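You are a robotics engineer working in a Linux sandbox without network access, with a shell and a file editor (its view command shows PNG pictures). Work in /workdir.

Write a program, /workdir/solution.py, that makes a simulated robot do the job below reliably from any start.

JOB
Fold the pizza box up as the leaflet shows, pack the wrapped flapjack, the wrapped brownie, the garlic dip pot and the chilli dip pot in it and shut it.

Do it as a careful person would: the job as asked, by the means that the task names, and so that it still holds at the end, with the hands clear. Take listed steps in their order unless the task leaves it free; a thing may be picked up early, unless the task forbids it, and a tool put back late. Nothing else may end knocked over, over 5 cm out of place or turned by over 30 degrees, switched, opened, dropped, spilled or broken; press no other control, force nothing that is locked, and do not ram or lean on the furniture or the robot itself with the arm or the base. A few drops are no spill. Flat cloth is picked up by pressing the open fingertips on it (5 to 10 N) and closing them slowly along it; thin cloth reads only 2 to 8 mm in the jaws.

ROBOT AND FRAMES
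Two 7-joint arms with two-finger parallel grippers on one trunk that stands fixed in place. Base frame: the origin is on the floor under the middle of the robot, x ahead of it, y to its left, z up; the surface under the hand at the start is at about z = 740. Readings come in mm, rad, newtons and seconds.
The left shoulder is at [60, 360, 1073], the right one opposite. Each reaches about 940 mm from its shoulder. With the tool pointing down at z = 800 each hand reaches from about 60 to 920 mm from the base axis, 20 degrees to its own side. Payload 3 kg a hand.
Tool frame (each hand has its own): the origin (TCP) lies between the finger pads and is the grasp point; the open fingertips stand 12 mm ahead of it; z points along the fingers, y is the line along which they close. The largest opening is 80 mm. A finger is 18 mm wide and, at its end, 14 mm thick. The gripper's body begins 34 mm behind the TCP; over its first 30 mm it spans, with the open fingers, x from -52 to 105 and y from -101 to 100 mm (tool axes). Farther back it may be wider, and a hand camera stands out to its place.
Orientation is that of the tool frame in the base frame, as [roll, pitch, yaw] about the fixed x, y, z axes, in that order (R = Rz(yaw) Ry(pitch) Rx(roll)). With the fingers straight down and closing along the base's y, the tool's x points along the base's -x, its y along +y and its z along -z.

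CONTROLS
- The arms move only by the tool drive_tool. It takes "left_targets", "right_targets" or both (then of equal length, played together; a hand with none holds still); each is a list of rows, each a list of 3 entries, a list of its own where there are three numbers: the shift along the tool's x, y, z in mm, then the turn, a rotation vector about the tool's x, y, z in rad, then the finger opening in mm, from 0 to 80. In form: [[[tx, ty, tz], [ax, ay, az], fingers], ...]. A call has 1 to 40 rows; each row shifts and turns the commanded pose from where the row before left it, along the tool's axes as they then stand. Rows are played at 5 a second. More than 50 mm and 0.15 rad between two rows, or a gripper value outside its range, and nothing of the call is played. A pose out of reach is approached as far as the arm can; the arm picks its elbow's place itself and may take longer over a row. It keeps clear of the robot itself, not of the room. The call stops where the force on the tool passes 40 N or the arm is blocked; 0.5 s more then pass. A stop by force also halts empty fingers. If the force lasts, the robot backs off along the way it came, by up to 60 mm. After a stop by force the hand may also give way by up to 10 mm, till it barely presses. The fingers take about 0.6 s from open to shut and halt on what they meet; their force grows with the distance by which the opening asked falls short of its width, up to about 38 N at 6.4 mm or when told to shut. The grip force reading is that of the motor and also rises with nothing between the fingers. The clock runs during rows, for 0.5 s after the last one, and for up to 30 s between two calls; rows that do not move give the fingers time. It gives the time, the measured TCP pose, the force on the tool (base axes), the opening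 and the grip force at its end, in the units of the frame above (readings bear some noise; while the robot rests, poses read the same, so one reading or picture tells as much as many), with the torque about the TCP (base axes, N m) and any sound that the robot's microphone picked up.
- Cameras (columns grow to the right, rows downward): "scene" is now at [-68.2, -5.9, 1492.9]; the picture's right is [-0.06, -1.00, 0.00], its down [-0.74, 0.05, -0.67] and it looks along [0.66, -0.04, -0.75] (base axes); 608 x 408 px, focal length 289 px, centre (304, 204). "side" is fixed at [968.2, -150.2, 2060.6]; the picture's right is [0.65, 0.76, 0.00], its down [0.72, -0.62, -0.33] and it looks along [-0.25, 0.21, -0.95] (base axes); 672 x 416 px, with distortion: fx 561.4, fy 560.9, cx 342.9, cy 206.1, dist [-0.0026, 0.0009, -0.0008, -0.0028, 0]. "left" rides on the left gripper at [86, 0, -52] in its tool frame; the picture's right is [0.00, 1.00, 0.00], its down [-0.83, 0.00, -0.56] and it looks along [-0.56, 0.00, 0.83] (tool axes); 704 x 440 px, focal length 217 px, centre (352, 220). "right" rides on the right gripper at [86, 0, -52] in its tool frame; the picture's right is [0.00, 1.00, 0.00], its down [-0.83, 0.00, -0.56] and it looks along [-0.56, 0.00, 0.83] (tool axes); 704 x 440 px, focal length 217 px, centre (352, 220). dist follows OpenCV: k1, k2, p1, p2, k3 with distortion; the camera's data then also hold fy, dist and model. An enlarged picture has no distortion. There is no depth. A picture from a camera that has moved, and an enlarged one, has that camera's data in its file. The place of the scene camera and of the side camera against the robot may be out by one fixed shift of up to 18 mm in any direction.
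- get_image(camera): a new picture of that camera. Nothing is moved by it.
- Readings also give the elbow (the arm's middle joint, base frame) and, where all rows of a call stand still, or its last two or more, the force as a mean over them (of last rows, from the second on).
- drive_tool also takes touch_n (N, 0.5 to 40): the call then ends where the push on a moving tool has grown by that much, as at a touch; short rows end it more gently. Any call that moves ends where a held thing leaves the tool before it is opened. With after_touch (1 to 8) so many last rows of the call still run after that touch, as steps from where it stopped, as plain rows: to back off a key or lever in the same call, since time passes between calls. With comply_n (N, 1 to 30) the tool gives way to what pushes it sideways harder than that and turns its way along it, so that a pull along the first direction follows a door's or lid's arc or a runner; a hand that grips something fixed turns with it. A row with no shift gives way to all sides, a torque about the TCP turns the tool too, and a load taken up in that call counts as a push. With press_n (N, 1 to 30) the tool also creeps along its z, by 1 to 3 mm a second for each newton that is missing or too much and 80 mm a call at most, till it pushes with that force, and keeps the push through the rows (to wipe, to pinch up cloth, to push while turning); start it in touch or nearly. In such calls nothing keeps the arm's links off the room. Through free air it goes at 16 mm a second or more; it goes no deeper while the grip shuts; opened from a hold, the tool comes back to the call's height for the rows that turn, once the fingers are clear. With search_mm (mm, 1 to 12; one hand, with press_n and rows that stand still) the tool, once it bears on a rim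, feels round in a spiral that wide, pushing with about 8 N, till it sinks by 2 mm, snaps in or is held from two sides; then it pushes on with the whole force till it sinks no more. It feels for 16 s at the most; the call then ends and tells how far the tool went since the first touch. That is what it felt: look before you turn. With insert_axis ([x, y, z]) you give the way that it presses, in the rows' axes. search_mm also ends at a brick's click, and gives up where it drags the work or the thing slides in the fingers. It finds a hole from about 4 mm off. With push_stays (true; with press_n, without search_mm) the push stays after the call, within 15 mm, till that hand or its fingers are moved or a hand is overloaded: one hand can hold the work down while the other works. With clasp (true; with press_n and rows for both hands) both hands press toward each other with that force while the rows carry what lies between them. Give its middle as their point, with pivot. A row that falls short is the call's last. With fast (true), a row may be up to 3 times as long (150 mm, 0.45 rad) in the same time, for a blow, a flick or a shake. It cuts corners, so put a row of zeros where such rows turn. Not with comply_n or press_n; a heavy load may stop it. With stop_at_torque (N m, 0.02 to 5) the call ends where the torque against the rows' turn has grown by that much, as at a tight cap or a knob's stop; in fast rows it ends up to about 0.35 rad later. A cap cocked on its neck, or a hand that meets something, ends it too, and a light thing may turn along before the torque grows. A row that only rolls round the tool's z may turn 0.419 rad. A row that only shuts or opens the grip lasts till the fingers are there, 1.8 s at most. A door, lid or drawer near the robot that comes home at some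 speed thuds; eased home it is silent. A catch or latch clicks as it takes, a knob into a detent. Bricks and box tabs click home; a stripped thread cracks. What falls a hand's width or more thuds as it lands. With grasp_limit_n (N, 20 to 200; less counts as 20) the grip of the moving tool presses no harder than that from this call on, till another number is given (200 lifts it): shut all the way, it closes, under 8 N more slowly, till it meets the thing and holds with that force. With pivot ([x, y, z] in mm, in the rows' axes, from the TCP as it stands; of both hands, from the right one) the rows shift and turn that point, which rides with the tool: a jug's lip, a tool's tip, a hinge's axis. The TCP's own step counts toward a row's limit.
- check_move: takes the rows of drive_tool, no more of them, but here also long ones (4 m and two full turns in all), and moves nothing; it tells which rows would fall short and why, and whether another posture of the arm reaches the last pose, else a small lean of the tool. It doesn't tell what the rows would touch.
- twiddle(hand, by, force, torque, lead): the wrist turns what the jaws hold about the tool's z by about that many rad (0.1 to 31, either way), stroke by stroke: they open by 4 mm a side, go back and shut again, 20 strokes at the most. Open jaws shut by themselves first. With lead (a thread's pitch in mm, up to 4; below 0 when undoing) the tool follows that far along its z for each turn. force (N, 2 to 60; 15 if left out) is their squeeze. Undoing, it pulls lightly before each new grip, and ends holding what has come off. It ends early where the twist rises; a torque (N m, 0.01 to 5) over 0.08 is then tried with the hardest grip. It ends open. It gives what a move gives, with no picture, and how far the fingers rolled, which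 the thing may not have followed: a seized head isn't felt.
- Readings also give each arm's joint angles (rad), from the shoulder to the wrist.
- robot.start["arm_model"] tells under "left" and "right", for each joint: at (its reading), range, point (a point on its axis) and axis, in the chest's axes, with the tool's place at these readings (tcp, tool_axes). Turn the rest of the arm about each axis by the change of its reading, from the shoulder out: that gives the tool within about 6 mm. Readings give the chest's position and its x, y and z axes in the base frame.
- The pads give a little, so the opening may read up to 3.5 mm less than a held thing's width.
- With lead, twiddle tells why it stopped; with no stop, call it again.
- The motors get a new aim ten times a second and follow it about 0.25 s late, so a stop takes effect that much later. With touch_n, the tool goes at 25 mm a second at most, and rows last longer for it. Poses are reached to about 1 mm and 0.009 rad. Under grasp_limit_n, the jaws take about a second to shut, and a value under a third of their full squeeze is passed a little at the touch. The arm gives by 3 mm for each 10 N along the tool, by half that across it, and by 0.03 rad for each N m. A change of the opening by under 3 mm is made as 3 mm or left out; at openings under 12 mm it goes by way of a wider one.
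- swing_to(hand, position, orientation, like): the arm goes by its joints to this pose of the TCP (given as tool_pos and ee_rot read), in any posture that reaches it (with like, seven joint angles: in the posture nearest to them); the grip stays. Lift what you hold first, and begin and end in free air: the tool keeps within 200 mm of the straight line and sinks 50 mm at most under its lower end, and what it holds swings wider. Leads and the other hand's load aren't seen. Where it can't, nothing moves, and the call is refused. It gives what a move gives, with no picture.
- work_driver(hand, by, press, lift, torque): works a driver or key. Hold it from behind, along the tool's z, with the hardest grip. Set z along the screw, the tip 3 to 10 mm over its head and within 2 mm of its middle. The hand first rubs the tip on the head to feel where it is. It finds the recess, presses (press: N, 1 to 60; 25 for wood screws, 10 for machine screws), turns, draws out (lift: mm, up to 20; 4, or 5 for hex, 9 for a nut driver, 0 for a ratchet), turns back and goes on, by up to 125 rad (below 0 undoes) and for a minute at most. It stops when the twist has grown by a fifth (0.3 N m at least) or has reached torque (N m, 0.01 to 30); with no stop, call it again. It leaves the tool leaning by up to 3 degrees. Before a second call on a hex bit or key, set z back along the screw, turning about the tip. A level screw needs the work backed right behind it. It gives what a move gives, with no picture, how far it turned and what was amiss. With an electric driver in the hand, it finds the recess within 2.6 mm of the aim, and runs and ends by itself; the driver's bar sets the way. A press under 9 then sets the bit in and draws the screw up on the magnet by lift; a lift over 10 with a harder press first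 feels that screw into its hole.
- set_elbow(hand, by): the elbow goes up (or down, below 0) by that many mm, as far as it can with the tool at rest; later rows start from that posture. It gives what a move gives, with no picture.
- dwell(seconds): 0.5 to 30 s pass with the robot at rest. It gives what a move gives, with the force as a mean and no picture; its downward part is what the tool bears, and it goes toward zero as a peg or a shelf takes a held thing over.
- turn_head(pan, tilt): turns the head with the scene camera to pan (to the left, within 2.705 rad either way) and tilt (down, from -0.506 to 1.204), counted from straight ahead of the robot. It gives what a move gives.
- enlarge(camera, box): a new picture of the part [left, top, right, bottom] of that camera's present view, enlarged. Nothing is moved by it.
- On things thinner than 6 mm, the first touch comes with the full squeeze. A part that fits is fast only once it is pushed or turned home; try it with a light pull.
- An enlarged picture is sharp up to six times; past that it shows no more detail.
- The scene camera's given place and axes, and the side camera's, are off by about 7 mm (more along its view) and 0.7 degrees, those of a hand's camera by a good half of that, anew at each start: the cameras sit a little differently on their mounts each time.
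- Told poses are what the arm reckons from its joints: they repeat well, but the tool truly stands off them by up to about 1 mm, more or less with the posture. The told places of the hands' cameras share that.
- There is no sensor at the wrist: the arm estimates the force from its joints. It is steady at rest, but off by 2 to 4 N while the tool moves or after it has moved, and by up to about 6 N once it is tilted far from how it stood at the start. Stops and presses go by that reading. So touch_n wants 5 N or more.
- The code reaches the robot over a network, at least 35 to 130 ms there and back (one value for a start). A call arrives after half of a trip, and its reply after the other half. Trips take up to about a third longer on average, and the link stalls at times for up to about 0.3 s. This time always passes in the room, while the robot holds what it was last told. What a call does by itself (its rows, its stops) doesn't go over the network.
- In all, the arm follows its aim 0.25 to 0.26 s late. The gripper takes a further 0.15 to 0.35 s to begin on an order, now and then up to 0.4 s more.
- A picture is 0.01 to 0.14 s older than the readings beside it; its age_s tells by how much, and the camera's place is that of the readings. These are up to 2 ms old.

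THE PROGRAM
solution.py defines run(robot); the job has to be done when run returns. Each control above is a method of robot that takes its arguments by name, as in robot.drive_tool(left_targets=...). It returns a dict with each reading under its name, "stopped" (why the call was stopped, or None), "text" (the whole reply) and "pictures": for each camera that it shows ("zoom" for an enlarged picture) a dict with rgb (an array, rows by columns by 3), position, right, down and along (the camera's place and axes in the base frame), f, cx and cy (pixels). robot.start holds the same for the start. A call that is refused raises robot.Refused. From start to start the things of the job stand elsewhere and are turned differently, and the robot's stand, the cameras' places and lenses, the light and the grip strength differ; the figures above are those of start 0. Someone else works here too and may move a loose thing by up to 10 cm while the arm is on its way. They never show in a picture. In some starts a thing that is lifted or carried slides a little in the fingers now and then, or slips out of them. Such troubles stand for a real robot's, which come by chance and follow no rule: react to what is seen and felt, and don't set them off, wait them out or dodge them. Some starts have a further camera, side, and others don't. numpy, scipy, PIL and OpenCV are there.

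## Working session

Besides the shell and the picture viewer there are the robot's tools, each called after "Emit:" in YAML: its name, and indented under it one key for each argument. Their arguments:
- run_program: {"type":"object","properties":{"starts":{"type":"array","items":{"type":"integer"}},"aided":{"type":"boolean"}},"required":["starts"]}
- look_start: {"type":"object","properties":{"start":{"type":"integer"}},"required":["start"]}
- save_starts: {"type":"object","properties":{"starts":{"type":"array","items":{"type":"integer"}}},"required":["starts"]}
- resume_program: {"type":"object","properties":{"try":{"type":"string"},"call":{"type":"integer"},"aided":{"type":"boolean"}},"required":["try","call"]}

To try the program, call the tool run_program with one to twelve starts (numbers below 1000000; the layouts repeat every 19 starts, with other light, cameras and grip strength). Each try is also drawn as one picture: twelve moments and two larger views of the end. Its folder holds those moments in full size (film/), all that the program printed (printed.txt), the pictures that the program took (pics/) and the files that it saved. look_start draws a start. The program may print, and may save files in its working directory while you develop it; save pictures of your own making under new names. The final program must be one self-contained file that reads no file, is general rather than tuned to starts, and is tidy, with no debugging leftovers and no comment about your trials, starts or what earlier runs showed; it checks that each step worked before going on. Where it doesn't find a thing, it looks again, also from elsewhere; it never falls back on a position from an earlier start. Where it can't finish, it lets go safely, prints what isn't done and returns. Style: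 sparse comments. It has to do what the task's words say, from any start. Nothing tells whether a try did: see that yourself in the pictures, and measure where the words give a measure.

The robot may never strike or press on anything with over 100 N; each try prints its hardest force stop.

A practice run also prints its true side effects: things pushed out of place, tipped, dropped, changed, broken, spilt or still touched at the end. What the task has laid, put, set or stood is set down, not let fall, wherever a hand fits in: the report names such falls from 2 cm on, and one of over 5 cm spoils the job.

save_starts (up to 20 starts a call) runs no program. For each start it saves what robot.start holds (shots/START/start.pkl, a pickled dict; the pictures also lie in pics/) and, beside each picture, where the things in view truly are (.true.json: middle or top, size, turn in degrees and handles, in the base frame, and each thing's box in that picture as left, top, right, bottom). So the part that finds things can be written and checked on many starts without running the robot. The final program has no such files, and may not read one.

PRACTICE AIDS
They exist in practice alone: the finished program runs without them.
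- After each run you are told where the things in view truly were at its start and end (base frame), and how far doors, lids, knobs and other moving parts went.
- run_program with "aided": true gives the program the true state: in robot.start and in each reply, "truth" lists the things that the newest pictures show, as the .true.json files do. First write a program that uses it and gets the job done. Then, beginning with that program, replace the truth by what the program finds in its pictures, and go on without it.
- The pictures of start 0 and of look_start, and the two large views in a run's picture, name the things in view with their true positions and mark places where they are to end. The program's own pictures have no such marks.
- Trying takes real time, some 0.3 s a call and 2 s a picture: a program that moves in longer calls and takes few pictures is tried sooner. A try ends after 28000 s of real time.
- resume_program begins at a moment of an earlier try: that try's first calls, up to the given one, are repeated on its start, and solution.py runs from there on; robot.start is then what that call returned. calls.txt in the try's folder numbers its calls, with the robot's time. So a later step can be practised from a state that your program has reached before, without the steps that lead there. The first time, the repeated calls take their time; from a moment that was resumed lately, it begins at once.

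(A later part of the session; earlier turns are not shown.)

Emit:
run_program:
  starts: [0,19,38,57,76,95]
  aided: true

```text
start 0: the program ran to its end; ended at 72 s after 42 calls; force stops 0; side effects: none; picture: runs/082_start0/film.png
truly, at the start (base frame, mm): pizza box middle [676.0, 190.0, 741.0], turned -6.0 degrees; wrapped flapjack middle [617.0, -159.0, 761.0], turned -167.0 degrees; pizza box inside top [676.0, 192.0, 743.0], turned -6.0 degrees; wrapped brownie middle [634.0, -234.0, 763.0], turned -167.0 degrees; garlic dip pot middle [640.0, -71.0, 765.0], turned -167.0 degrees; chilli dip pot middle [558.0, -89.0, 765.0], turned -167.0 degrees; green board middle [616.0, -158.0, 745.0], turned -167.0 degrees; pizza box left side middle [566.0, 202.0, 741.0], turned to 0.0 degrees (shut 90.0, open 0.0); pizza box left back ear middle [578.0, 317.0, 741.0], turned to 0.0 degrees (shut 90.0, open 0.0); pizza box inner wall middle [659.0, 30.0, 741.0], turned to 0.0 degrees (shut 90.0, open 0.0); pizza box left front ear middle [553.0, 85.0, 741.0], turned to -0.0 degrees (shut 90.0, open 0.0); pizza box back wall middle [688.0, 306.0, 742.0], turned to 0.2 degrees (shut 90.0, open 0.0); pizza box wall top middle [661.0, 52.0, 741.0], turned to 0.0 degrees (shut 90.0, open 0.0); pizza box front wall middle [664.0, 75.0, 741.0], turned to -0.0 degrees (shut 90.0, open 0.0); pizza box left lid wing middle [599.0, 430.0, 743.0], turned to -0.0 degrees (shut 90.0, open 0.0); pizza box right side middle [787.0, 179.0, 741.0], turned to 0.0 degrees (shut 90.0, open 0.0)
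truly, at the end (base frame, mm): pizza box middle [674.0, 160.0, 742.0], turned -7.0 degrees; wrapped flapjack middle [617.0, -159.0, 761.0], turned -167.0 degrees; pizza box inside top [674.0, 162.0, 743.0], turned -7.0 degrees; wrapped brownie middle [634.0, -234.0, 763.0], turned -167.0 degrees; garlic dip pot middle [640.0, -71.0, 765.0], turned -167.0 degrees; chilli dip pot middle [558.0, -89.0, 765.0], turned -167.0 degrees; pizza box left back ear middle [577.0, 288.0, 742.0], turned to 0.0 degrees (shut 90.0, open 0.0); pizza box left front ear middle [550.0, 57.0, 742.0], turned to 0.5 degrees (shut 90.0, open 0.0); pizza box left side middle [564.0, 173.0, 742.0], turned to 0.0 degrees (shut 90.0, open 0.0); pizza box inner wall middle [655.0, 0.0, 742.0], turned to 0.0 degrees (shut 90.0, open 0.0); pizza box wall top middle [658.0, 22.0, 742.0], turned to 0.0 degrees (shut 90.0, open 0.0); pizza box front wall middle [660.0, 45.0, 742.0], turned to 0.5 degrees (shut 90.0, open 0.0); pizza box left lid wing middle [600.0, 401.0, 742.0], turned to -0.0 degrees (shut 90.0, open 0.0); pizza box back wall middle [688.0, 276.0, 742.0], turned to -0.0 degrees (shut 90.0, open 0.0); green board middle [616.0, -158.0, 745.0], turned -167.0 degrees; pizza box lid middle [701.0, 386.0, 742.0], turned to 0.0 degrees (shut 90.0, open 0.0)
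truly, parts that move: pizza box left side turns from 90 (shut) to 0 (open) degrees: 0 at the start, 0 to 0 on the way, 0 at the end; pizza box left back ear turns from 90 (shut) to 0 (open) degrees: 0 at the start, 0 to 0 on the way, 0 at the end; pizza box inner wall turns from 90 (shut) to 0 (open) degrees: 0 at the start, 0 to 0 on the way, 0 at the end; pizza box left front ear turns from 90 (shut) to 0 (open) degrees: -0 at the start, -0 to 0.5 on the way, 0.5 at the end; pizza box back wall turns from 90 (shut) to 0 (open) degrees: 0.2 at the start, -0 to 0.2 on the way, -0 at the end; pizza box wall top turns from 90 (shut) to 0 (open) degrees: 0 at the start, 0 to 0 on the way, 0 at the end; pizza box front wall turns from 90 (shut) to 0 (open) degrees: -0 at the start, -0 to 0.5 on the way, 0.5 at the end; pizza box left lid wing turns from 90 (shut) to 0 (open) degrees: -0 at the start, -0 to -0 on the way, -0 at the end

start 19: the program ran to its end; ended at 78 s after 44 calls; force stops 0; side effects: none; picture: runs/082_start19/film.png
truly, at the start (base frame, mm): pizza box middle [676.0, 190.0, 741.0], turned -6.0 degrees; wrapped flapjack middle [617.0, -159.0, 761.0], turned -167.0 degrees; pizza box inside top [676.0, 192.0, 743.0], turned -6.0 degrees; wrapped brownie middle [633.0, -234.0, 763.0], turned -167.0 degrees; garlic dip pot middle [640.0, -71.0, 765.0], turned -167.0 degrees; chilli dip pot middle [558.0, -89.0, 765.0], turned -167.0 degrees; pizza box left back ear middle [578.0, 317.0, 741.0], turned to 0.0 degrees (shut 90.0, open 0.0); pizza box back wall middle [689.0, 306.0, 742.0], turned to 0.2 degrees (shut 90.0, open 0.0); pizza box left side middle [566.0, 202.0, 741.0], turned to 0.0 degrees (shut 90.0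, open 0.0); green board middle [616.0, -158.0, 745.0], turned -167.0 degrees; pizza box left lid wing middle [599.0, 430.0, 743.0], turned to -0.0 degrees (shut 90.0, open 0.0); pizza box lid middle [700.0, 416.0, 743.0], turned to 0.4 degrees (shut 90.0, open 0.0); pizza box right back ear middle [799.0, 293.0, 742.0], turned to 0.0 degrees (shut 90.0, open 0.0); pizza box right side middle [787.0, 178.0, 741.0], turned to 0.0 degrees (shut 90.0, open 0.0); pizza box front wall middle [664.0, 74.0, 741.0], turned to -0.0 degrees (shut 90.0, open 0.0); pizza box left front ear middle [553.0, 85.0, 741.0], turned to -0.0 degrees (shut 90.0, open 0.0)
truly, at the end (base frame, mm): pizza box middle [674.0, 160.0, 741.0], turned -7.0 degrees; wrapped flapjack middle [617.0, -159.0, 761.0], turned -167.0 degrees; pizza box inside top [674.0, 161.0, 743.0], turned -7.0 degrees; wrapped brownie middle [633.0, -234.0, 763.0], turned -167.0 degrees; garlic dip pot middle [640.0, -71.0, 765.0], turned -167.0 degrees; chilli dip pot middle [558.0, -89.0, 765.0], turned -167.0 degrees; pizza box left back ear middle [579.0, 288.0, 742.0], turned to 0.0 degrees (shut 90.0, open 0.0); pizza box left front ear middle [549.0, 58.0, 742.0], turned to 0.6 degrees (shut 90.0, open 0.0); pizza box left side middle [564.0, 174.0, 742.0], turned to 0.0 degrees (shut 90.0, open 0.0); pizza box inner wall middle [653.0, -1.0, 742.0], turned to -0.0 degrees (shut 90.0, open 0.0); pizza box wall top middle [656.0, 22.0, 742.0], turned to -0.0 degrees (shut 90.0, open 0.0); pizza box front wall middle [659.0, 44.0, 742.0], turned to 0.6 degrees (shut 90.0, open 0.0); pizza box left lid wing middle [603.0, 401.0, 743.0], turned to -0.0 degrees (shut 90.0, open 0.0); pizza box back wall middle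 [689.0, 275.0, 742.0], turned to 0.2 degrees (shut 90.0, open 0.0); green board middle [616.0, -158.0, 745.0], turned -167.0 degrees; pizza box lid middle [704.0, 385.0, 743.0], turned to 0.4 degrees (shut 90.0, open 0.0)
truly, parts that move: pizza box left back ear turns from 90 (shut) to 0 (open) degrees: 0 at the start, 0 to 0 on the way, 0 at the end; pizza box back wall turns from 90 (shut) to 0 (open) degrees: 0.2 at the start, 0.2 to 0.2 on the way, 0.2 at the end; pizza box left side turns from 90 (shut) to 0 (open) degrees: 0 at the start, 0 to 0 on the way, 0 at the end; pizza box left lid wing turns from 90 (shut) to 0 (open) degrees: -0 at the start, -0 to -0 on the way, -0 at the end; pizza box lid turns from 90 (shut) to 0 (open) degrees: 0.4 at the start, 0.2 to 0.6 on the way, 0.4 at the end; pizza box right back ear turns from 90 (shut) to 0 (open) degrees: 0 at the start, 0 to 0 on the way, 0 at the end; pizza box right side turns from 90 (shut) to 0 (open) degrees: 0 at the start, 0 to 0 on the way, 0 at the end; pizza box front wall turns from 90 (shut) to 0 (open) degrees: -0 at the start, -0 to 0.6 on the way, 0.6 at the end

start 38: the program ran to its end; ended at 70 s after 42 calls; force stops 0; side effects: none; picture: runs/082_start38/film.png
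truly, at the start (base frame, mm): pizza box middle [676.0, 190.0, 741.0], turned -6.0 degrees; wrapped flapjack middle [617.0, -159.0, 761.0], turned -167.0 degrees; pizza box inside top [676.0, 192.0, 743.0], turned -6.0 degrees; wrapped brownie middle [633.0, -234.0, 763.0], turned -167.0 degrees; garlic dip pot middle [640.0, -71.0, 765.0], turned -167.0 degrees; chilli dip pot middle [558.0, -89.0, 765.0], turned -167.0 degrees; green board middle [616.0, -158.0, 745.0], turned -167.0 degrees; pizza box left side middle [566.0, 202.0, 741.0], turned to 0.0 degrees (shut 90.0, open 0.0); pizza box left back ear middle [578.0, 317.0, 741.0], turned to 0.0 degrees (shut 90.0, open 0.0); pizza box left front ear middle [553.0, 85.0, 741.0], turned to -0.0 degrees (shut 90.0, open 0.0); pizza box back wall middle [689.0, 306.0, 742.0], turned to 0.2 degrees (shut 90.0, open 0.0); small flame crown middle [615.0, -460.0, 757.0], turned -90.0 degrees; pizza box front wall middle [664.0, 74.0, 741.0], turned to -0.0 degrees (shut 90.0, open 0.0); pizza box wall top middle [661.0, 52.0, 741.0], turned to 0.0 degrees (shut 90.0, open 0.0); pizza box inner wall middle [659.0, 29.0, 741.0], turned to 0.0 degrees (shut 90.0, open 0.0); pizza box left lid wing middle [599.0, 430.0, 743.0], turned to -0.0 degrees (shut 90.0, open 0.0)
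truly, at the end (base frame, mm): pizza box middle [672.0, 162.0, 741.0], turned -6.0 degrees; wrapped flapjack middle [617.0, -159.0, 761.0], turned -167.0 degrees; pizza box inside top [672.0, 163.0, 743.0], turned -6.0 degrees; wrapped brownie middle [633.0, -234.0, 763.0], turned -167.0 degrees; garlic dip pot middle [640.0, -71.0, 765.0], turned -167.0 degrees; chilli dip pot middle [558.0, -89.0, 765.0], turned -167.0 degrees; pizza box left back ear middle [575.0, 289.0, 742.0], turned to 0.0 degrees (shut 90.0, open 0.0); pizza box left front ear middle [549.0, 57.0, 742.0], turned to 0.6 degrees (shut 90.0, open 0.0); pizza box left side middle [562.0, 174.0, 742.0], turned to 0.0 degrees (shut 90.0, open 0.0); pizza box inner wall middle [654.0, 1.0, 742.0], turned to 0.0 degrees (shut 90.0, open 0.0); pizza box wall top middle [657.0, 23.0, 742.0], turned to 0.0 degrees (shut 90.0, open 0.0); pizza box front wall middle [659.0, 46.0, 742.0], turned to 0.6 degrees (shut 90.0, open 0.0); pizza box left lid wing middle [596.0, 401.0, 742.0], turned to -0.0 degrees (shut 90.0, open 0.0); pizza box back wall middle [685.0, 277.0, 742.0], turned to 0.1 degrees (shut 90.0, open 0.0); green board middle [616.0, -158.0, 745.0], turned -167.0 degrees; pizza box lid middle [697.0, 388.0, 742.0], turned to 0.5 degrees (shut 90.0, open 0.0)
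truly, parts that move: pizza box left side turns from 90 (shut) to 0 (open) degrees: 0 at the start, 0 to 0 on the way, 0 at the end; pizza box left back ear turns from 90 (shut) to 0 (open) degrees: 0 at the start, 0 to 0 on the way, 0 at the end; pizza box left front ear turns from 90 (shut) to 0 (open) degrees: -0 at the start, -0 to 0.6 on the way, 0.6 at the end; pizza box back wall turns from 90 (shut) to 0 (open) degrees: 0.2 at the start, 0.1 to 0.2 on the way, 0.1 at the end; pizza box front wall turns from 90 (shut) to 0 (open) degrees: -0 at the start, -0 to 0.6 on the way, 0.6 at the end; pizza box wall top turns from 90 (shut) to 0 (open) degrees: 0 at the start, 0 to 0 on the way, 0 at the end; pizza box inner wall turns from 90 (shut) to 0 (open) degrees: 0 at the start, 0 to 0 on the way, 0 at the end; pizza box left lid wing turns from 90 (shut) to 0 (open) degrees: -0 at the start, -0 to -0 on the way, -0 at the end

start 57: the program ran to its end; ended at 78 s after 44 calls; force stops 0; side effects: none; picture: runs/082_start57/film.png
truly, at the start (base frame, mm): pizza box middle [676.0, 190.0, 741.0], turned -6.0 degrees; wrapped flapjack middle [617.0, -159.0, 761.0], turned -167.0 degrees; pizza box inside top [676.0, 192.0, 743.0], turned -6.0 degrees; wrapped brownie middle [634.0, -234.0, 763.0], turned -167.0 degrees; garlic dip pot middle [640.0, -71.0, 765.0], turned -167.0 degrees; chilli dip pot middle [558.0, -89.0, 765.0], turned -167.0 degrees; green board middle [616.0, -158.0, 745.0], turned -167.0 degrees; pizza box inner wall middle [659.0, 30.0, 741.0], turned to 0.0 degrees (shut 90.0, open 0.0); pizza box left side middle [566.0, 202.0, 741.0], turned to 0.0 degrees (shut 90.0, open 0.0); pizza box wall top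 middle [661.0, 52.0, 741.0], turned to 0.0 degrees (shut 90.0, open 0.0); pizza box left back ear middle [578.0, 317.0, 741.0], turned to 0.0 degrees (shut 90.0, open 0.0); small flame crown middle [615.0, -460.0, 757.0], turned -90.0 degrees; pizza box front wall middle [664.0, 75.0, 741.0], turned to -0.0 degrees (shut 90.0, open 0.0); pizza box left front ear middle [553.0, 85.0, 741.0], turned to -0.0 degrees (shut 90.0, open 0.0); burner cap middle [695.0, -460.0, 748.0], turned -90.0 degrees; pizza box right front ear middle [774.0, 62.0, 742.0], turned to 0.0 degrees (shut 90.0, open 0.0)
truly, at the end (base frame, mm): pizza box middle [662.0, 186.0, 742.0], turned -6.0 degrees; wrapped flapjack middle [617.0, -159.0, 761.0], turned -167.0 degrees; pizza box inside top [662.0, 187.0, 743.0], turned -6.0 degrees; wrapped brownie middle [634.0, -234.0, 763.0], turned -167.0 degrees; garlic dip pot middle [640.0, -71.0, 765.0], turned -167.0 degrees; chilli dip pot middle [558.0, -89.0, 765.0], turned -167.0 degrees; pizza box left back ear middle [564.0, 312.0, 742.0], turned to 0.7 degrees (shut 90.0, open 0.0); pizza box left front ear middle [539.0, 81.0, 742.0], turned to 1.1 degrees (shut 90.0, open 0.0); pizza box left side middle [552.0, 197.0, 742.0], turned to 0.3 degrees (shut 90.0, open 0.0); pizza box inner wall middle [645.0, 25.0, 743.0], turned to 0.5 degrees (shut 90.0, open 0.0); pizza box wall top middle [647.0, 47.0, 742.0], turned to 0.6 degrees (shut 90.0, open 0.0); pizza box front wall middle [650.0, 70.0, 742.0], turned to 1.0 degrees (shut 90.0, open 0.0); pizza box back wall middle [674.0, 301.0, 742.0], turned to 0.2 degrees (shut 90.0, open 0.0); pizza box left lid wing middle [585.0, 425.0, 743.0], turned to -0.0 degrees (shut 90.0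, open 0.0); green board middle [616.0, -158.0, 745.0], turned -167.0 degrees; pizza box lid middle [686.0, 412.0, 743.0], turned to 0.6 degrees (shut 90.0, open 0.0)
truly, parts that move: pizza box inner wall turns from 90 (shut) to 0 (open) degrees: 0 at the start, 0 to 0.5 on the way, 0.5 at the end; pizza box left side turns from 90 (shut) to 0 (open) degrees: 0 at the start, 0 to 0.3 on the way, 0.3 at the end; pizza box wall top turns from 90 (shut) to 0 (open) degrees: 0 at the start, 0 to 0.6 on the way, 0.6 at the end; pizza box left back ear turns from 90 (shut) to 0 (open) degrees: 0 at the start, 0 to 0.7 on the way, 0.7 at the end; pizza box front wall turns from 90 (shut) to 0 (open) degrees: -0 at the start, -0 to 1 on the way, 1 at the end; pizza box left front ear turns from 90 (shut) to 0 (open) degrees: -0 at the start, -0 to 1.1 on the way, 1.1 at the end; pizza box right front ear turns from 90 (shut) to 0 (open) degrees: 0 at the start, 0 to 0.4 on the way, 0.4 at the end; pizza box left lid wing turns from 90 (shut) to 0 (open) degrees: -0 at the start, -0 to -0 on the way, -0 at the end

start 76: the program ran to its end; ended at 73 s after 41 calls; force stops 0; side effects: none; picture: runs/082_start76/film.png
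truly, at the start (base frame, mm): pizza box middle [676.0, 190.0, 741.0], turned -6.0 degrees; wrapped flapjack middle [617.0, -159.0, 761.0], turned -167.0 degrees; pizza box inside top [676.0, 192.0, 743.0], turned -6.0 degrees; wrapped brownie middle [634.0, -234.0, 763.0], turned -167.0 degrees; garlic dip pot middle [640.0, -71.0, 765.0], turned -167.0 degrees; chilli dip pot middle [558.0, -89.0, 765.0], turned -167.0 degrees; green board middle [616.0, -158.0, 745.0], turned -167.0 degrees; pizza box left back ear middle [578.0, 317.0, 741.0], turned to 0.0 degrees (shut 90.0, open 0.0); small flame crown middle [615.0, -460.0, 757.0], turned -90.0 degrees; pizza box left side middle [566.0, 202.0, 741.0], turned to 0.0 degrees (shut 90.0, open 0.0); burner cap middle [695.0, -460.0, 748.0], turned -90.0 degrees; pizza box back wall middle [688.0, 306.0, 742.0], turned to 0.2 degrees (shut 90.0, open 0.0); pizza box left lid wing middle [599.0, 430.0, 743.0], turned to -0.0 degrees (shut 90.0, open 0.0); pizza box left front ear middle [553.0, 85.0, 741.0], turned to -0.0 degrees (shut 90.0, open 0.0); pizza box lid middle [700.0, 416.0, 743.0], turned to 0.4 degrees (shut 90.0, open 0.0); pizza box front wall middle [664.0, 75.0, 741.0], turned to -0.0 degrees (shut 90.0, open 0.0)
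truly, at the end (base frame, mm): pizza box middle [673.0, 161.0, 742.0], turned -7.0 degrees; wrapped flapjack middle [617.0, -159.0, 761.0], turned -167.0 degrees; pizza box inside top [673.0, 163.0, 743.0], turned -7.0 degrees; wrapped brownie middle [634.0, -234.0, 763.0], turned -167.0 degrees; garlic dip pot middle [640.0, -71.0, 765.0], turned -167.0 degrees; chilli dip pot middle [558.0, -89.0, 765.0], turned -167.0 degrees; pizza box left back ear middle [576.0, 288.0, 742.0], turned to 0.0 degrees (shut 90.0, open 0.0); pizza box left front ear middle [549.0, 57.0, 742.0], turned to 0.7 degrees (shut 90.0, open 0.0); pizza box left side middle [562.0, 174.0, 742.0], turned to 0.0 degrees (shut 90.0, open 0.0); pizza box inner wall middle [654.0, 0.0, 742.0], turned to 0.0 degrees (shut 90.0, open 0.0); pizza box wall top middle [657.0, 23.0, 742.0], turned to 0.0 degrees (shut 90.0, open 0.0); pizza box front wall middle [660.0, 45.0, 742.0], turned to 0.7 degrees (shut 90.0, open 0.0); pizza box left lid wing middle [598.0, 401.0, 742.0], turned to -0.0 degrees (shut 90.0, open 0.0); pizza box back wall middle [686.0, 276.0, 742.0], turned to -0.0 degrees (shut 90.0, open 0.0); green board middle [616.0, -158.0, 745.0], turned -167.0 degrees; pizza box lid middle [699.0, 387.0, 742.0], turned to 0.2 degrees (shut 90.0, open 0.0)
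truly, parts that move: pizza box left back ear turns from 90 (shut) to 0 (open) degrees: 0 at the start, 0 to 0 on the way, 0 at the end; pizza box left side turns from 90 (shut) to 0 (open) degrees: 0 at the start, 0 to 0 on the way, 0 at the end; pizza box back wall turns from 90 (shut) to 0 (open) degrees: 0.2 at the start, -0 to 0.2 on the way, -0 at the end; pizza box left lid wing turns from 90 (shut) to 0 (open) degrees: -0 at the start, -0 to -0 on the way, -0 at the end; pizza box left front ear turns from 90 (shut) to 0 (open) degrees: -0 at the start, -0 to 0.7 on the way, 0.7 at the end; pizza box lid turns from 90 (shut) to 0 (open) degrees: 0.4 at the start, -0 to 0.6 on the way, 0.2 at the end; pizza box front wall turns from 90 (shut) to 0 (open) degrees: -0 at the start, -0 to 0.7 on the way, 0.7 at the end; pizza box inner wall turns from 90 (shut) to 0 (open) degrees: 0 at the start, 0 to 0 on the way, 0 at the end

start 95: the program ran to its end; ended at 64 s after 41 calls; force stops 0; side effects: none; picture: runs/082_start95/film.png
truly, at the start (base frame, mm): pizza box middle [676.0, 190.0, 741.0], turned -6.0 degrees; wrapped flapjack middle [617.0, -159.0, 761.0], turned -167.0 degrees; pizza box inside top [676.0, 192.0, 743.0], turned -6.0 degrees; wrapped brownie middle [634.0, -234.0, 763.0], turned -167.0 degrees; garlic dip pot middle [640.0, -71.0, 765.0], turned -167.0 degrees; chilli dip pot middle [558.0, -89.0, 765.0], turned -167.0 degrees; green board middle [616.0, -158.0, 745.0], turned -167.0 degrees; pizza box left side middle [566.0, 202.0, 741.0], turned to 0.0 degrees (shut 90.0, open 0.0); pizza box left back ear middle [578.0, 317.0, 741.0], turned to 0.0 degrees (shut 90.0, open 0.0); pizza box left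 front ear middle [553.0, 85.0, 741.0], turned to -0.0 degrees (shut 90.0, open 0.0); pizza box back wall middle [688.0, 306.0, 742.0], turned to 0.2 degrees (shut 90.0, open 0.0); pizza box front wall middle [664.0, 75.0, 741.0], turned to -0.0 degrees (shut 90.0, open 0.0); pizza box left lid wing middle [599.0, 430.0, 743.0], turned to -0.0 degrees (shut 90.0, open 0.0); small flame crown middle [615.0, -460.0, 757.0], turned -90.0 degrees; pizza box wall top middle [661.0, 52.0, 741.0], turned to 0.0 degrees (shut 90.0, open 0.0); pizza box inner wall middle [659.0, 30.0, 741.0], turned to 0.0 degrees (shut 90.0, open 0.0)
truly, at the end (base frame, mm): pizza box middle [675.0, 161.0, 742.0], turned -7.0 degrees; wrapped flapjack middle [617.0, -159.0, 761.0], turned -167.0 degrees; pizza box inside top [675.0, 163.0, 743.0], turned -7.0 degrees; wrapped brownie middle [634.0, -234.0, 763.0], turned -167.0 degrees; garlic dip pot middle [640.0, -71.0, 765.0], turned -167.0 degrees; chilli dip pot middle [558.0, -89.0, 765.0], turned -167.0 degrees; pizza box left back ear middle [579.0, 289.0, 742.0], turned to 0.1 degrees (shut 90.0, open 0.0); pizza box left front ear middle [550.0, 58.0, 742.0], turned to 0.3 degrees (shut 90.0, open 0.0); pizza box left side middle [564.0, 175.0, 742.0], turned to 0.1 degrees (shut 90.0, open 0.0); pizza box inner wall middle [654.0, 1.0, 742.0], turned to 0.0 degrees (shut 90.0, open 0.0); pizza box wall top middle [657.0, 23.0, 742.0], turned to 0.0 degrees (shut 90.0, open 0.0); pizza box front wall middle [660.0, 46.0, 742.0], turned to 0.4 degrees (shut 90.0, open 0.0); pizza box left lid wing middle [603.0, 402.0, 741.0], turned to 0.0 degrees (shut 90.0, open 0.0); pizza box back wall middle [689.0, 276.0, 742.0], turned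 to -0.0 degrees (shut 90.0, open 0.0); green board middle [616.0, -158.0, 745.0], turned -167.0 degrees; pizza box lid middle [703.0, 386.0, 741.0], turned to 0.0 degrees (shut 90.0, open 0.0)
truly, parts that move: pizza box left side turns from 90 (shut) to 0 (open) degrees: 0 at the start, 0 to 0.1 on the way, 0.1 at the end; pizza box left back ear turns from 90 (shut) to 0 (open) degrees: 0 at the start, 0 to 0.1 on the way, 0.1 at the end; pizza box left front ear turns from 90 (shut) to 0 (open) degrees: -0 at the start, -0 to 0.3 on the way, 0.3 at the end; pizza box back wall turns from 90 (shut) to 0 (open) degrees: 0.2 at the start, -0 to 0.2 on the way, -0 at the end; pizza box front wall turns from 90 (shut) to 0 (open) degrees: -0 at the start, -0 to 0.4 on the way, 0.4 at the end; pizza box left lid wing turns from 90 (shut) to 0 (open) degrees: -0 at the start, -0 to -0 on the way, 0 at the end; pizza box wall top turns from 90 (shut) to 0 (open) degrees: 0 at the start, 0 to 0 on the way, 0 at the end; pizza box inner wall turns from 90 (shut) to 0 (open) degrees: 0 at the start, 0 to 0 on the way, 0 at the end
```

```bash
cd /workdir; for s in 0 19 38 57 76 95; do W=120 ./S 082_start$s 'HOOK|covered|uncover:|press:' | sed 's/<_run:[0-9]*//; s/uncover://; s/Fl=[-0-9.]*//; s/box=\[\([0-9]* [0-9]*\) 74[0-9]/[\1/; s/^\[[0-9 ]*\] //' | grep -v approach | cut -c1-112; done
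```

```text
--- runs/082_start0
HOOK (90, 20, 10, array([0., -14., 12.]))
 == covered 124 [-75.6 330. 0.] [43.8 357.6 0.]
press:217<890 r[-50 -78 6]F[-2 1 6]o0g29 
press:223<890 r[-50 -78 5]F[-2 2 8]o0g30 
891 r[-50 -107 6]F[-1 6 6]o0g29 [673 164 -5 0] tee=[727 609 785]
892 l[-42 310 11]F[-2 -1 1]o80 (rF[-1 5 6]) 
893 l[-43 310 11]F[0 1 1]o4g13 (rF[-1 5 6]) 
898 l[-43 315 15]F[2 -2 1]o4g12 r[-49 -107 5]F[-1 4 7]o0g30 tee=[727 611 785]
898 l[-42 320 15]F[-1 -2 2]o4g13 r[-49 -107 5]F[-1 5 6]o0g29 
898 l[-42 325 14]F[-2 -8 2]o4g12 r[-50 -106 5]F[0 7 6]o0g29 
898 l[-41 331 14]F[0 -7 1]o4g13 r[-50 -106 5]F[0 7 6]o0g30  tee=[727 613 785]
898 l[-41 335 14]F[0 -11 2]o4g13 r[-50 -105 5]F[0 10 5]o0g29 [674 166 -7 0] 
898 l[-41 340 14]F[0 -12 4]o4g13 r[-50 -104 5]F[1 11 6]o0g29 [674 168 -7 0] tee=[727 615 785]
898 l[-40 344 14]F[0 -16 2]o4g12 r[-50 -103 5]F[1 13 6]o0g29 
898 l[-41 357 15]F[-2 1 2]o4g13 r[-49 -107 6]F[-2 5 10]o0g29 [675 164 -7 0]  tee=[729 625
898 l[-41 364 15]F[0 -1 3]o4g12 r[-49 -107 6]F[-2 5 10]o0g29 tee=[729 628 784]
899 l[-41 364 15]F[0 -1 3]o60 (rF[-2 5 10]) tee=[734 629 783]
900 l[-41 363 30]F[-2 0 3]o60 r[-50 -109 29]F[0 1 -1]o0g29 [674 160 -7 0]
 == covered 0
--- runs/082_start19
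HOOK (90, 24, 8, array([0., -14., 12.]))
 == covered 120 [-74.2 330.7 0.] [41.5 357.6 0.]
press:217<890 r[-49 -78 6]F[-1 0 3]o0g18 
press:223<890 r[-49 -78 6]F[-2 1 5]o0g18 
891 r[-49 -107 6]F[-3 4 6]o0g18 [672 164 -6 0] tee=[727 609 785]
892 l[-42 311 11]F[1 -1 0]o80 (rF[-4 4 6]) 
893 l[-42 311 12]F[1 0 1]o4g7 (rF[-3 3 6]) [674 162 -7 0]
898 l[-41 317 15]F[1 -3 -1]o4g7 r[-49 -107 6]F[-3 3 6]o0g18 
898 l[-41 322 15]F[1 -5 -1]o4g7 r[-49 -107 6]F[-3 3 6]o0g18 
898 l[-41 327 15]F[1 -8 -1]o4g7 r[-49 -106 6]F[-2 6 4]o0g18 tee=[728 611 785]
898 l[-40 331 15]F[1 -9 0]o4g7 r[-50 -105 6]F[-2 7 4]o0g18 [674 164 -7 0] 
898 l[-39 336 16]F[0 -13 -1]o4g7 r[-50 -104 5]F[-2 9 3]o0g18 tee=[728 613 785]
898 l[-40 344 16]F[0 -8 -1]o4g7 r[-50 -104 5]F[-2 6 7]o0g18 tee=[728 616 785]
898 l[-40 347 16]F[2 -15 -1]o4g6 r[-50 -104 5]F[-2 7 7]o0g18 
898 l[-39 354 16]F[1 -14 -1]o4g7 r[-50 -104 5]F[-2 7 7]o0g18 tee=[729 620 784]
898 l[-39 360 16]F[-1 -13 0]o4g6 r[-50 -104 5]F[-2 7 7]o0g18 tee=[730 623 784]
898 l[-39 366 15]F[-1 -13 0]o4g6 r[-50 -104 5]F[-2 7 7]o0g18 tee=[731 626 784]
898 l[-40 373 16]F[0 -10 0]o4g6 r[-50 -104 5]F[-2 7 7]o0g18 tee=[732 631 783]
899 l[-40 372 16]F[0 -2 -1]o60 (rF[-1 4 7])  tee=[737 635 783]
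900 l[-40 376 30]F[0 -2 -2]o60 r[-50 -109 29]F[-1 2 -1]o0g18 [674 160 -7 0] tee=[738 638 784]
 == covered 0
--- runs/082_start38
HOOK (45, 25, 10, array([-8.7, -14. , 12.]))
 == covered 109 [-74. 330.7 0.] [38.2 356.3 0.]
press:217<890 r[-45 -76 8]F[1 2 3]o0g17 
press:223<890 r[-45 -76 7]F[0 1 7]o0g18 
press:223<890 r[-45 -76 7]F[-1 2 10]o0g17 
891 r[-45 -103 7]F[0 5 10]o0g17 [672 166 -5 0] tee=[727 611 785]
892 l[-43 311 12]F[-2 -1 0]o80 (rF[0 5 9]) 
893 l[-43 311 12]F[-2 -1 1]o4g22 (rF[0 5 9]) 
898 l[-43 317 16]F[-1 -1 0]o4g22 r[-45 -103 7]F[0 5 10]o0g18 tee=[728 613 785]
898 l[-43 322 16]F[-2 -3 0]o4g22 r[-45 -103 7]F[0 5 9]o0g17 
898 l[-43 326 16]F[-2 -7 0]o4g22 r[-45 -103 7]F[0 5 9]o0g17 
898 l[-42 329 16]F[-2 -13 0]o4g22 r[-45 -103 7]F[0 5 9]o0g18 
898 l[-42 339 16]F[-1 -5 1]o4g22 r[-46 -102 7]F[0 6 9]o0g17  tee=[727 615 785]
898 l[-43 347 16]F[-1 -1 1]o4g22 r[-46 -103 7]F[0 5 9]o0g17 tee=[728 619 785]
898 l[-42 352 16]F[-1 0 0]o4g22 r[-45 -103 7]F[0 4 9]o0g17 tee=[729 622 785]
898 l[-42 358 16]F[-1 -1 1]o4g22 r[-45 -103 7]F[0 4 9]o0g17 tee=[729 626 785]
899 l[-42 358 16]F[-2 0 1]o60 (rF[0 4 9]) tee=[733 627 784]
900 l[-43 358 31]F[-1 -1 0]o60 r[-46 -107 30]F[1 1 -2]o0g17 [672 162 -6 0]
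 == covered 0
--- runs/082_start57
HOOK (135, 22, 10, array([8.7, -14. , 12.]))
 == covered 130 [-78. 330.3 0.] [41.7 357.2 0.]
press:217<890 r[-53 -77 7]F[-2 2 2]o0g30 
press:223<890 r[-52 -76 6]F[-3 -1 6]o0g30 
891 r[-53 -105 6]F[0 3 6]o0g30 [671 164 -5 0] tee=[726 609 785]
892 l[-40 311 10]F[0 2 0]o80 
893 l[-40 311 12]F[0 3 2]o5g12 [673 162 -7 0] tee=[728 609 785]
898 l[-40 317 15]F[0 1 1]o5g12 r[-53 -106 6]F[0 2 6]o0g30 
898 l[-40 322 15]F[-1 0 1]o5g12 r[-53 -106 6]F[0 2 6]o0g30 
898 l[-39 326 15]F[0 -3 0]o5g12 r[-53 -106 6]F[0 4 6]o0g30 tee=[728 611 785]
898 l[-39 331 15]F[-2 -6 0]o5g11 r[-53 -105 6]F[-1 5 9]o0g30 
898 l[-38 336 15]F[-2 -9 -1]o5g12 r[-53 -104 6]F[0 8 8]o0g30 [674 164 -7 0] tee=[729 613 785]
898 l[-38 343 15]F[0 -7 0]o4g10 r[-53 -104 6]F[0 8 8]o0g30  tee=[729 616 784]
898 l[-37 347 16]F[0 -10 1]o4g10 r[-53 -103 6]F[1 8 8]o0g30 
898 l[-37 353 15]F[-1 -11 1]o4g10 r[-53 -103 6]F[1 8 8]o0g30 tee=[730 619 784]
898 l[-37 358 15]F[0 -13 1]o4g10 r[-53 -102 6]F[1 11 7]o0g31 [674 166 -7 0] tee=[731 622 783]
898 l[-37 364 15]F[0 -10 2]o4g9 r[-53 -102 6]F[0 11 7]o0g30 tee=[732 626 783]
898 l[-37 370 15]F[0 -10 1]o4g9 r[-53 -102 6]F[0 11 7]o0g30 tee=[732 629 783]
899 l[-36 367 16]F[1 2 1]o60 (rF[-1 5 9]) [674 164 -7 0]  tee=[736 631 782]
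900 l[-39 376 30]F[1 1 -2]o60 r[-53 -108 29]F[0 2 -2]o0g30 box=[669 163 757 -4 4] tee=[737 636 783]
 == covered 0
--- runs/082_start76
HOOK (45, 25, 14, array([-8.7, -14. , 12.]))
 == covered 102 [-76.7 330.7 0.] [34.6 357.5 0.]
press:217<890 r[-45 -77 7]F[-1 1 8]o0g20 
press:223<890 r[-45 -77 7]F[-4 -2 12]o0g20 
891 r[-45 -105 7]F[-2 3 7]o0g21 [672 165 -6 0] tee=[727 610 785]
892 l[-44 311 12]F[0 -2 -1]o80 (rF[-3 2 7]) 
893 l[-44 311 11]F[0 -3 -2]o4g9 (rF[-3 2 7]) [673 163 -6 0]
898 l[-45 316 16]F[2 -2 -2]o4g9 r[-45 -105 7]F[-4 2 11]o0g20 
898 l[-45 321 16]F[2 -5 -2]o4g9 r[-45 -105 7]F[-4 2 11]o0g20 
898 l[-44 325 15]F[0 -8 -2]o4g9 r[-45 -105 7]F[-4 2 11]o0g20  tee=[727 612 785]
898 l[-44 328 15]F[0 -12 -2]o4g8 r[-45 -105 7]F[-4 2 11]o0g21 
898 l[-43 332 15]F[1 -17 -2]o4g9 r[-45 -105 6]F[-3 3 11]o0g20 [674 165 -7 1] 
898 l[-44 344 16]F[0 -7 -1]o4g9 r[-45 -105 7]F[-3 3 11]o0g20  tee=[727 617 785]
898 l[-43 349 15]F[1 -9 -1]o4g9 r[-45 -105 7]F[-3 3 11]o0g20 tee=[728 620 785]
898 l[-44 358 16]F[0 -2 -1]o4g9 r[-45 -104 7]F[-3 3 11]o0g20 tee=[729 626 784]
899 l[-44 359 16]F[-1 -2 -2]o60 (rF[-3 3 11]) tee=[733 628 784]
900 l[-44 359 31]F[-1 -2 -2]o60 r[-46 -108 30]F[0 -1 -2]o0g20 [673 161 -7 0]
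 == covered 0
--- runs/082_start95
HOOK (90, 20, 14, array([0., -14., 12.]))
 == covered 102 [-75.5 329.3 0.] [32.3 357.1 0.]
press:217<890 r[-49 -78 6]F[-1 1 9]o0g18 
press:223<890 r[-49 -78 6]F[-2 0 12]o0g18 
891 r[-49 -106 6]F[1 3 8]o0g18 [672 165 -6 0] tee=[727 611 785]
892 l[-42 310 11]F[-1 0 -1]o80 (rF[0 3 9]) 
893 l[-43 310 12]F[0 0 0]o3g27 (rF[0 2 9]) [674 164 -6 0]
898 l[-42 315 16]F[-1 -2 -1]o3g27 r[-49 -106 6]F[-2 0 13]o0g19 
898 l[-42 322 16]F[0 -2 0]o3g27 r[-49 -106 6]F[-1 0 13]o0g19 tee=[727 613 785]
898 l[-42 328 15]F[0 -1 0]o3g27 r[-49 -106 6]F[-1 0 13]o0g18 
898 l[-42 333 16]F[0 -1 -1]o3g27 r[-49 -106 6]F[-1 1 13]o0g18 
898 l[-42 339 16]F[0 0 0]o3g26 r[-49 -106 6]F[-1 0 13]o0g18 tee=[728 616 785]
898 l[-42 345 16]F[-1 -2 -1]o3g26 r[-49 -106 6]F[-1 0 13]o0g18 tee=[728 620 785]
898 l[-42 351 16]F[0 -2 0]o3g28 r[-49 -106 6]F[-1 0 13]o0g19 tee=[729 623 785]
898 l[-42 357 16]F[1 -1 0]o3g27 r[-49 -106 6]F[-1 0 13]o0g18 tee=[730 626 785]
899 l[-42 357 16]F[0 -1 0]o59 (rF[-1 0 13]) tee=[733 627 784]
900 l[-41 358 31]F[0 0 -1]o60 r[-50 -109 30]F[1 0 1]o0g18 [675 161 -7 0]
 == covered 0
```

```bash
cd /workdir && cat zz.py; ls runs/082_start19/pics | tr '\n' ' '; python3 - <<'EOF'
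from PIL import Image
import glob
ims=[]
for s in (19,57,0):
    f=sorted(glob.glob(f'runs/082_start{s}/pics/*left.png'))[-3:]
    ims+= [Image.open(x).convert('RGB') for x in f]
W,H=ims[0].size
m=Image.new('RGB',(3*470,3*294))
for i,im in enumerate(ims): m.paste(im.resize((470,294)),(i%3*470,i//3*294))
m.save('v/a.png')
EOF
```

```text
from PIL import Image
import glob,sys
fs=sorted(f for f in glob.glob(f'runs/{sys.argv[1]}*/pics/*.png') if '000_' not in f and (len(sys.argv)<3 or sys.argv[2] in f))[-6:]
print([f.split('/')[-1] for f in fs])
ims=[Image.open(f).convert('RGB') for f in fs]
M=Image.new('RGB',(1344,416*((len(ims)+1)//2)))
for k,i in enumerate(ims):
    i.thumbnail((672,416)); M.paste(i,(k%2*672,k//2*416))
M.thumbnail((1200,1100)); M.save('v/a.png')
000_left.json 000_left.png 000_right.json 000_right.png 000_scene.json 000_scene.png 000_side.json 000_side.png 003_left.json 003_left.png 004_right.json 004_right.png 007_left.json 007_left.png 008_right.json 008_right.png 010_left.json 010_left.png 011_right.json 011_right.png 012_scene.json 012_scene.png 014_right.json 014_right.png 015_left.json 015_left.png 044_left.json 044_left.png 045_right.json 045_right.png 048_left.json 048_left.png 049_right.json 049_right.png 051_left.json 051_left.png 052_right.json 052_right.png 053_scene.json 053_scene.png 
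```

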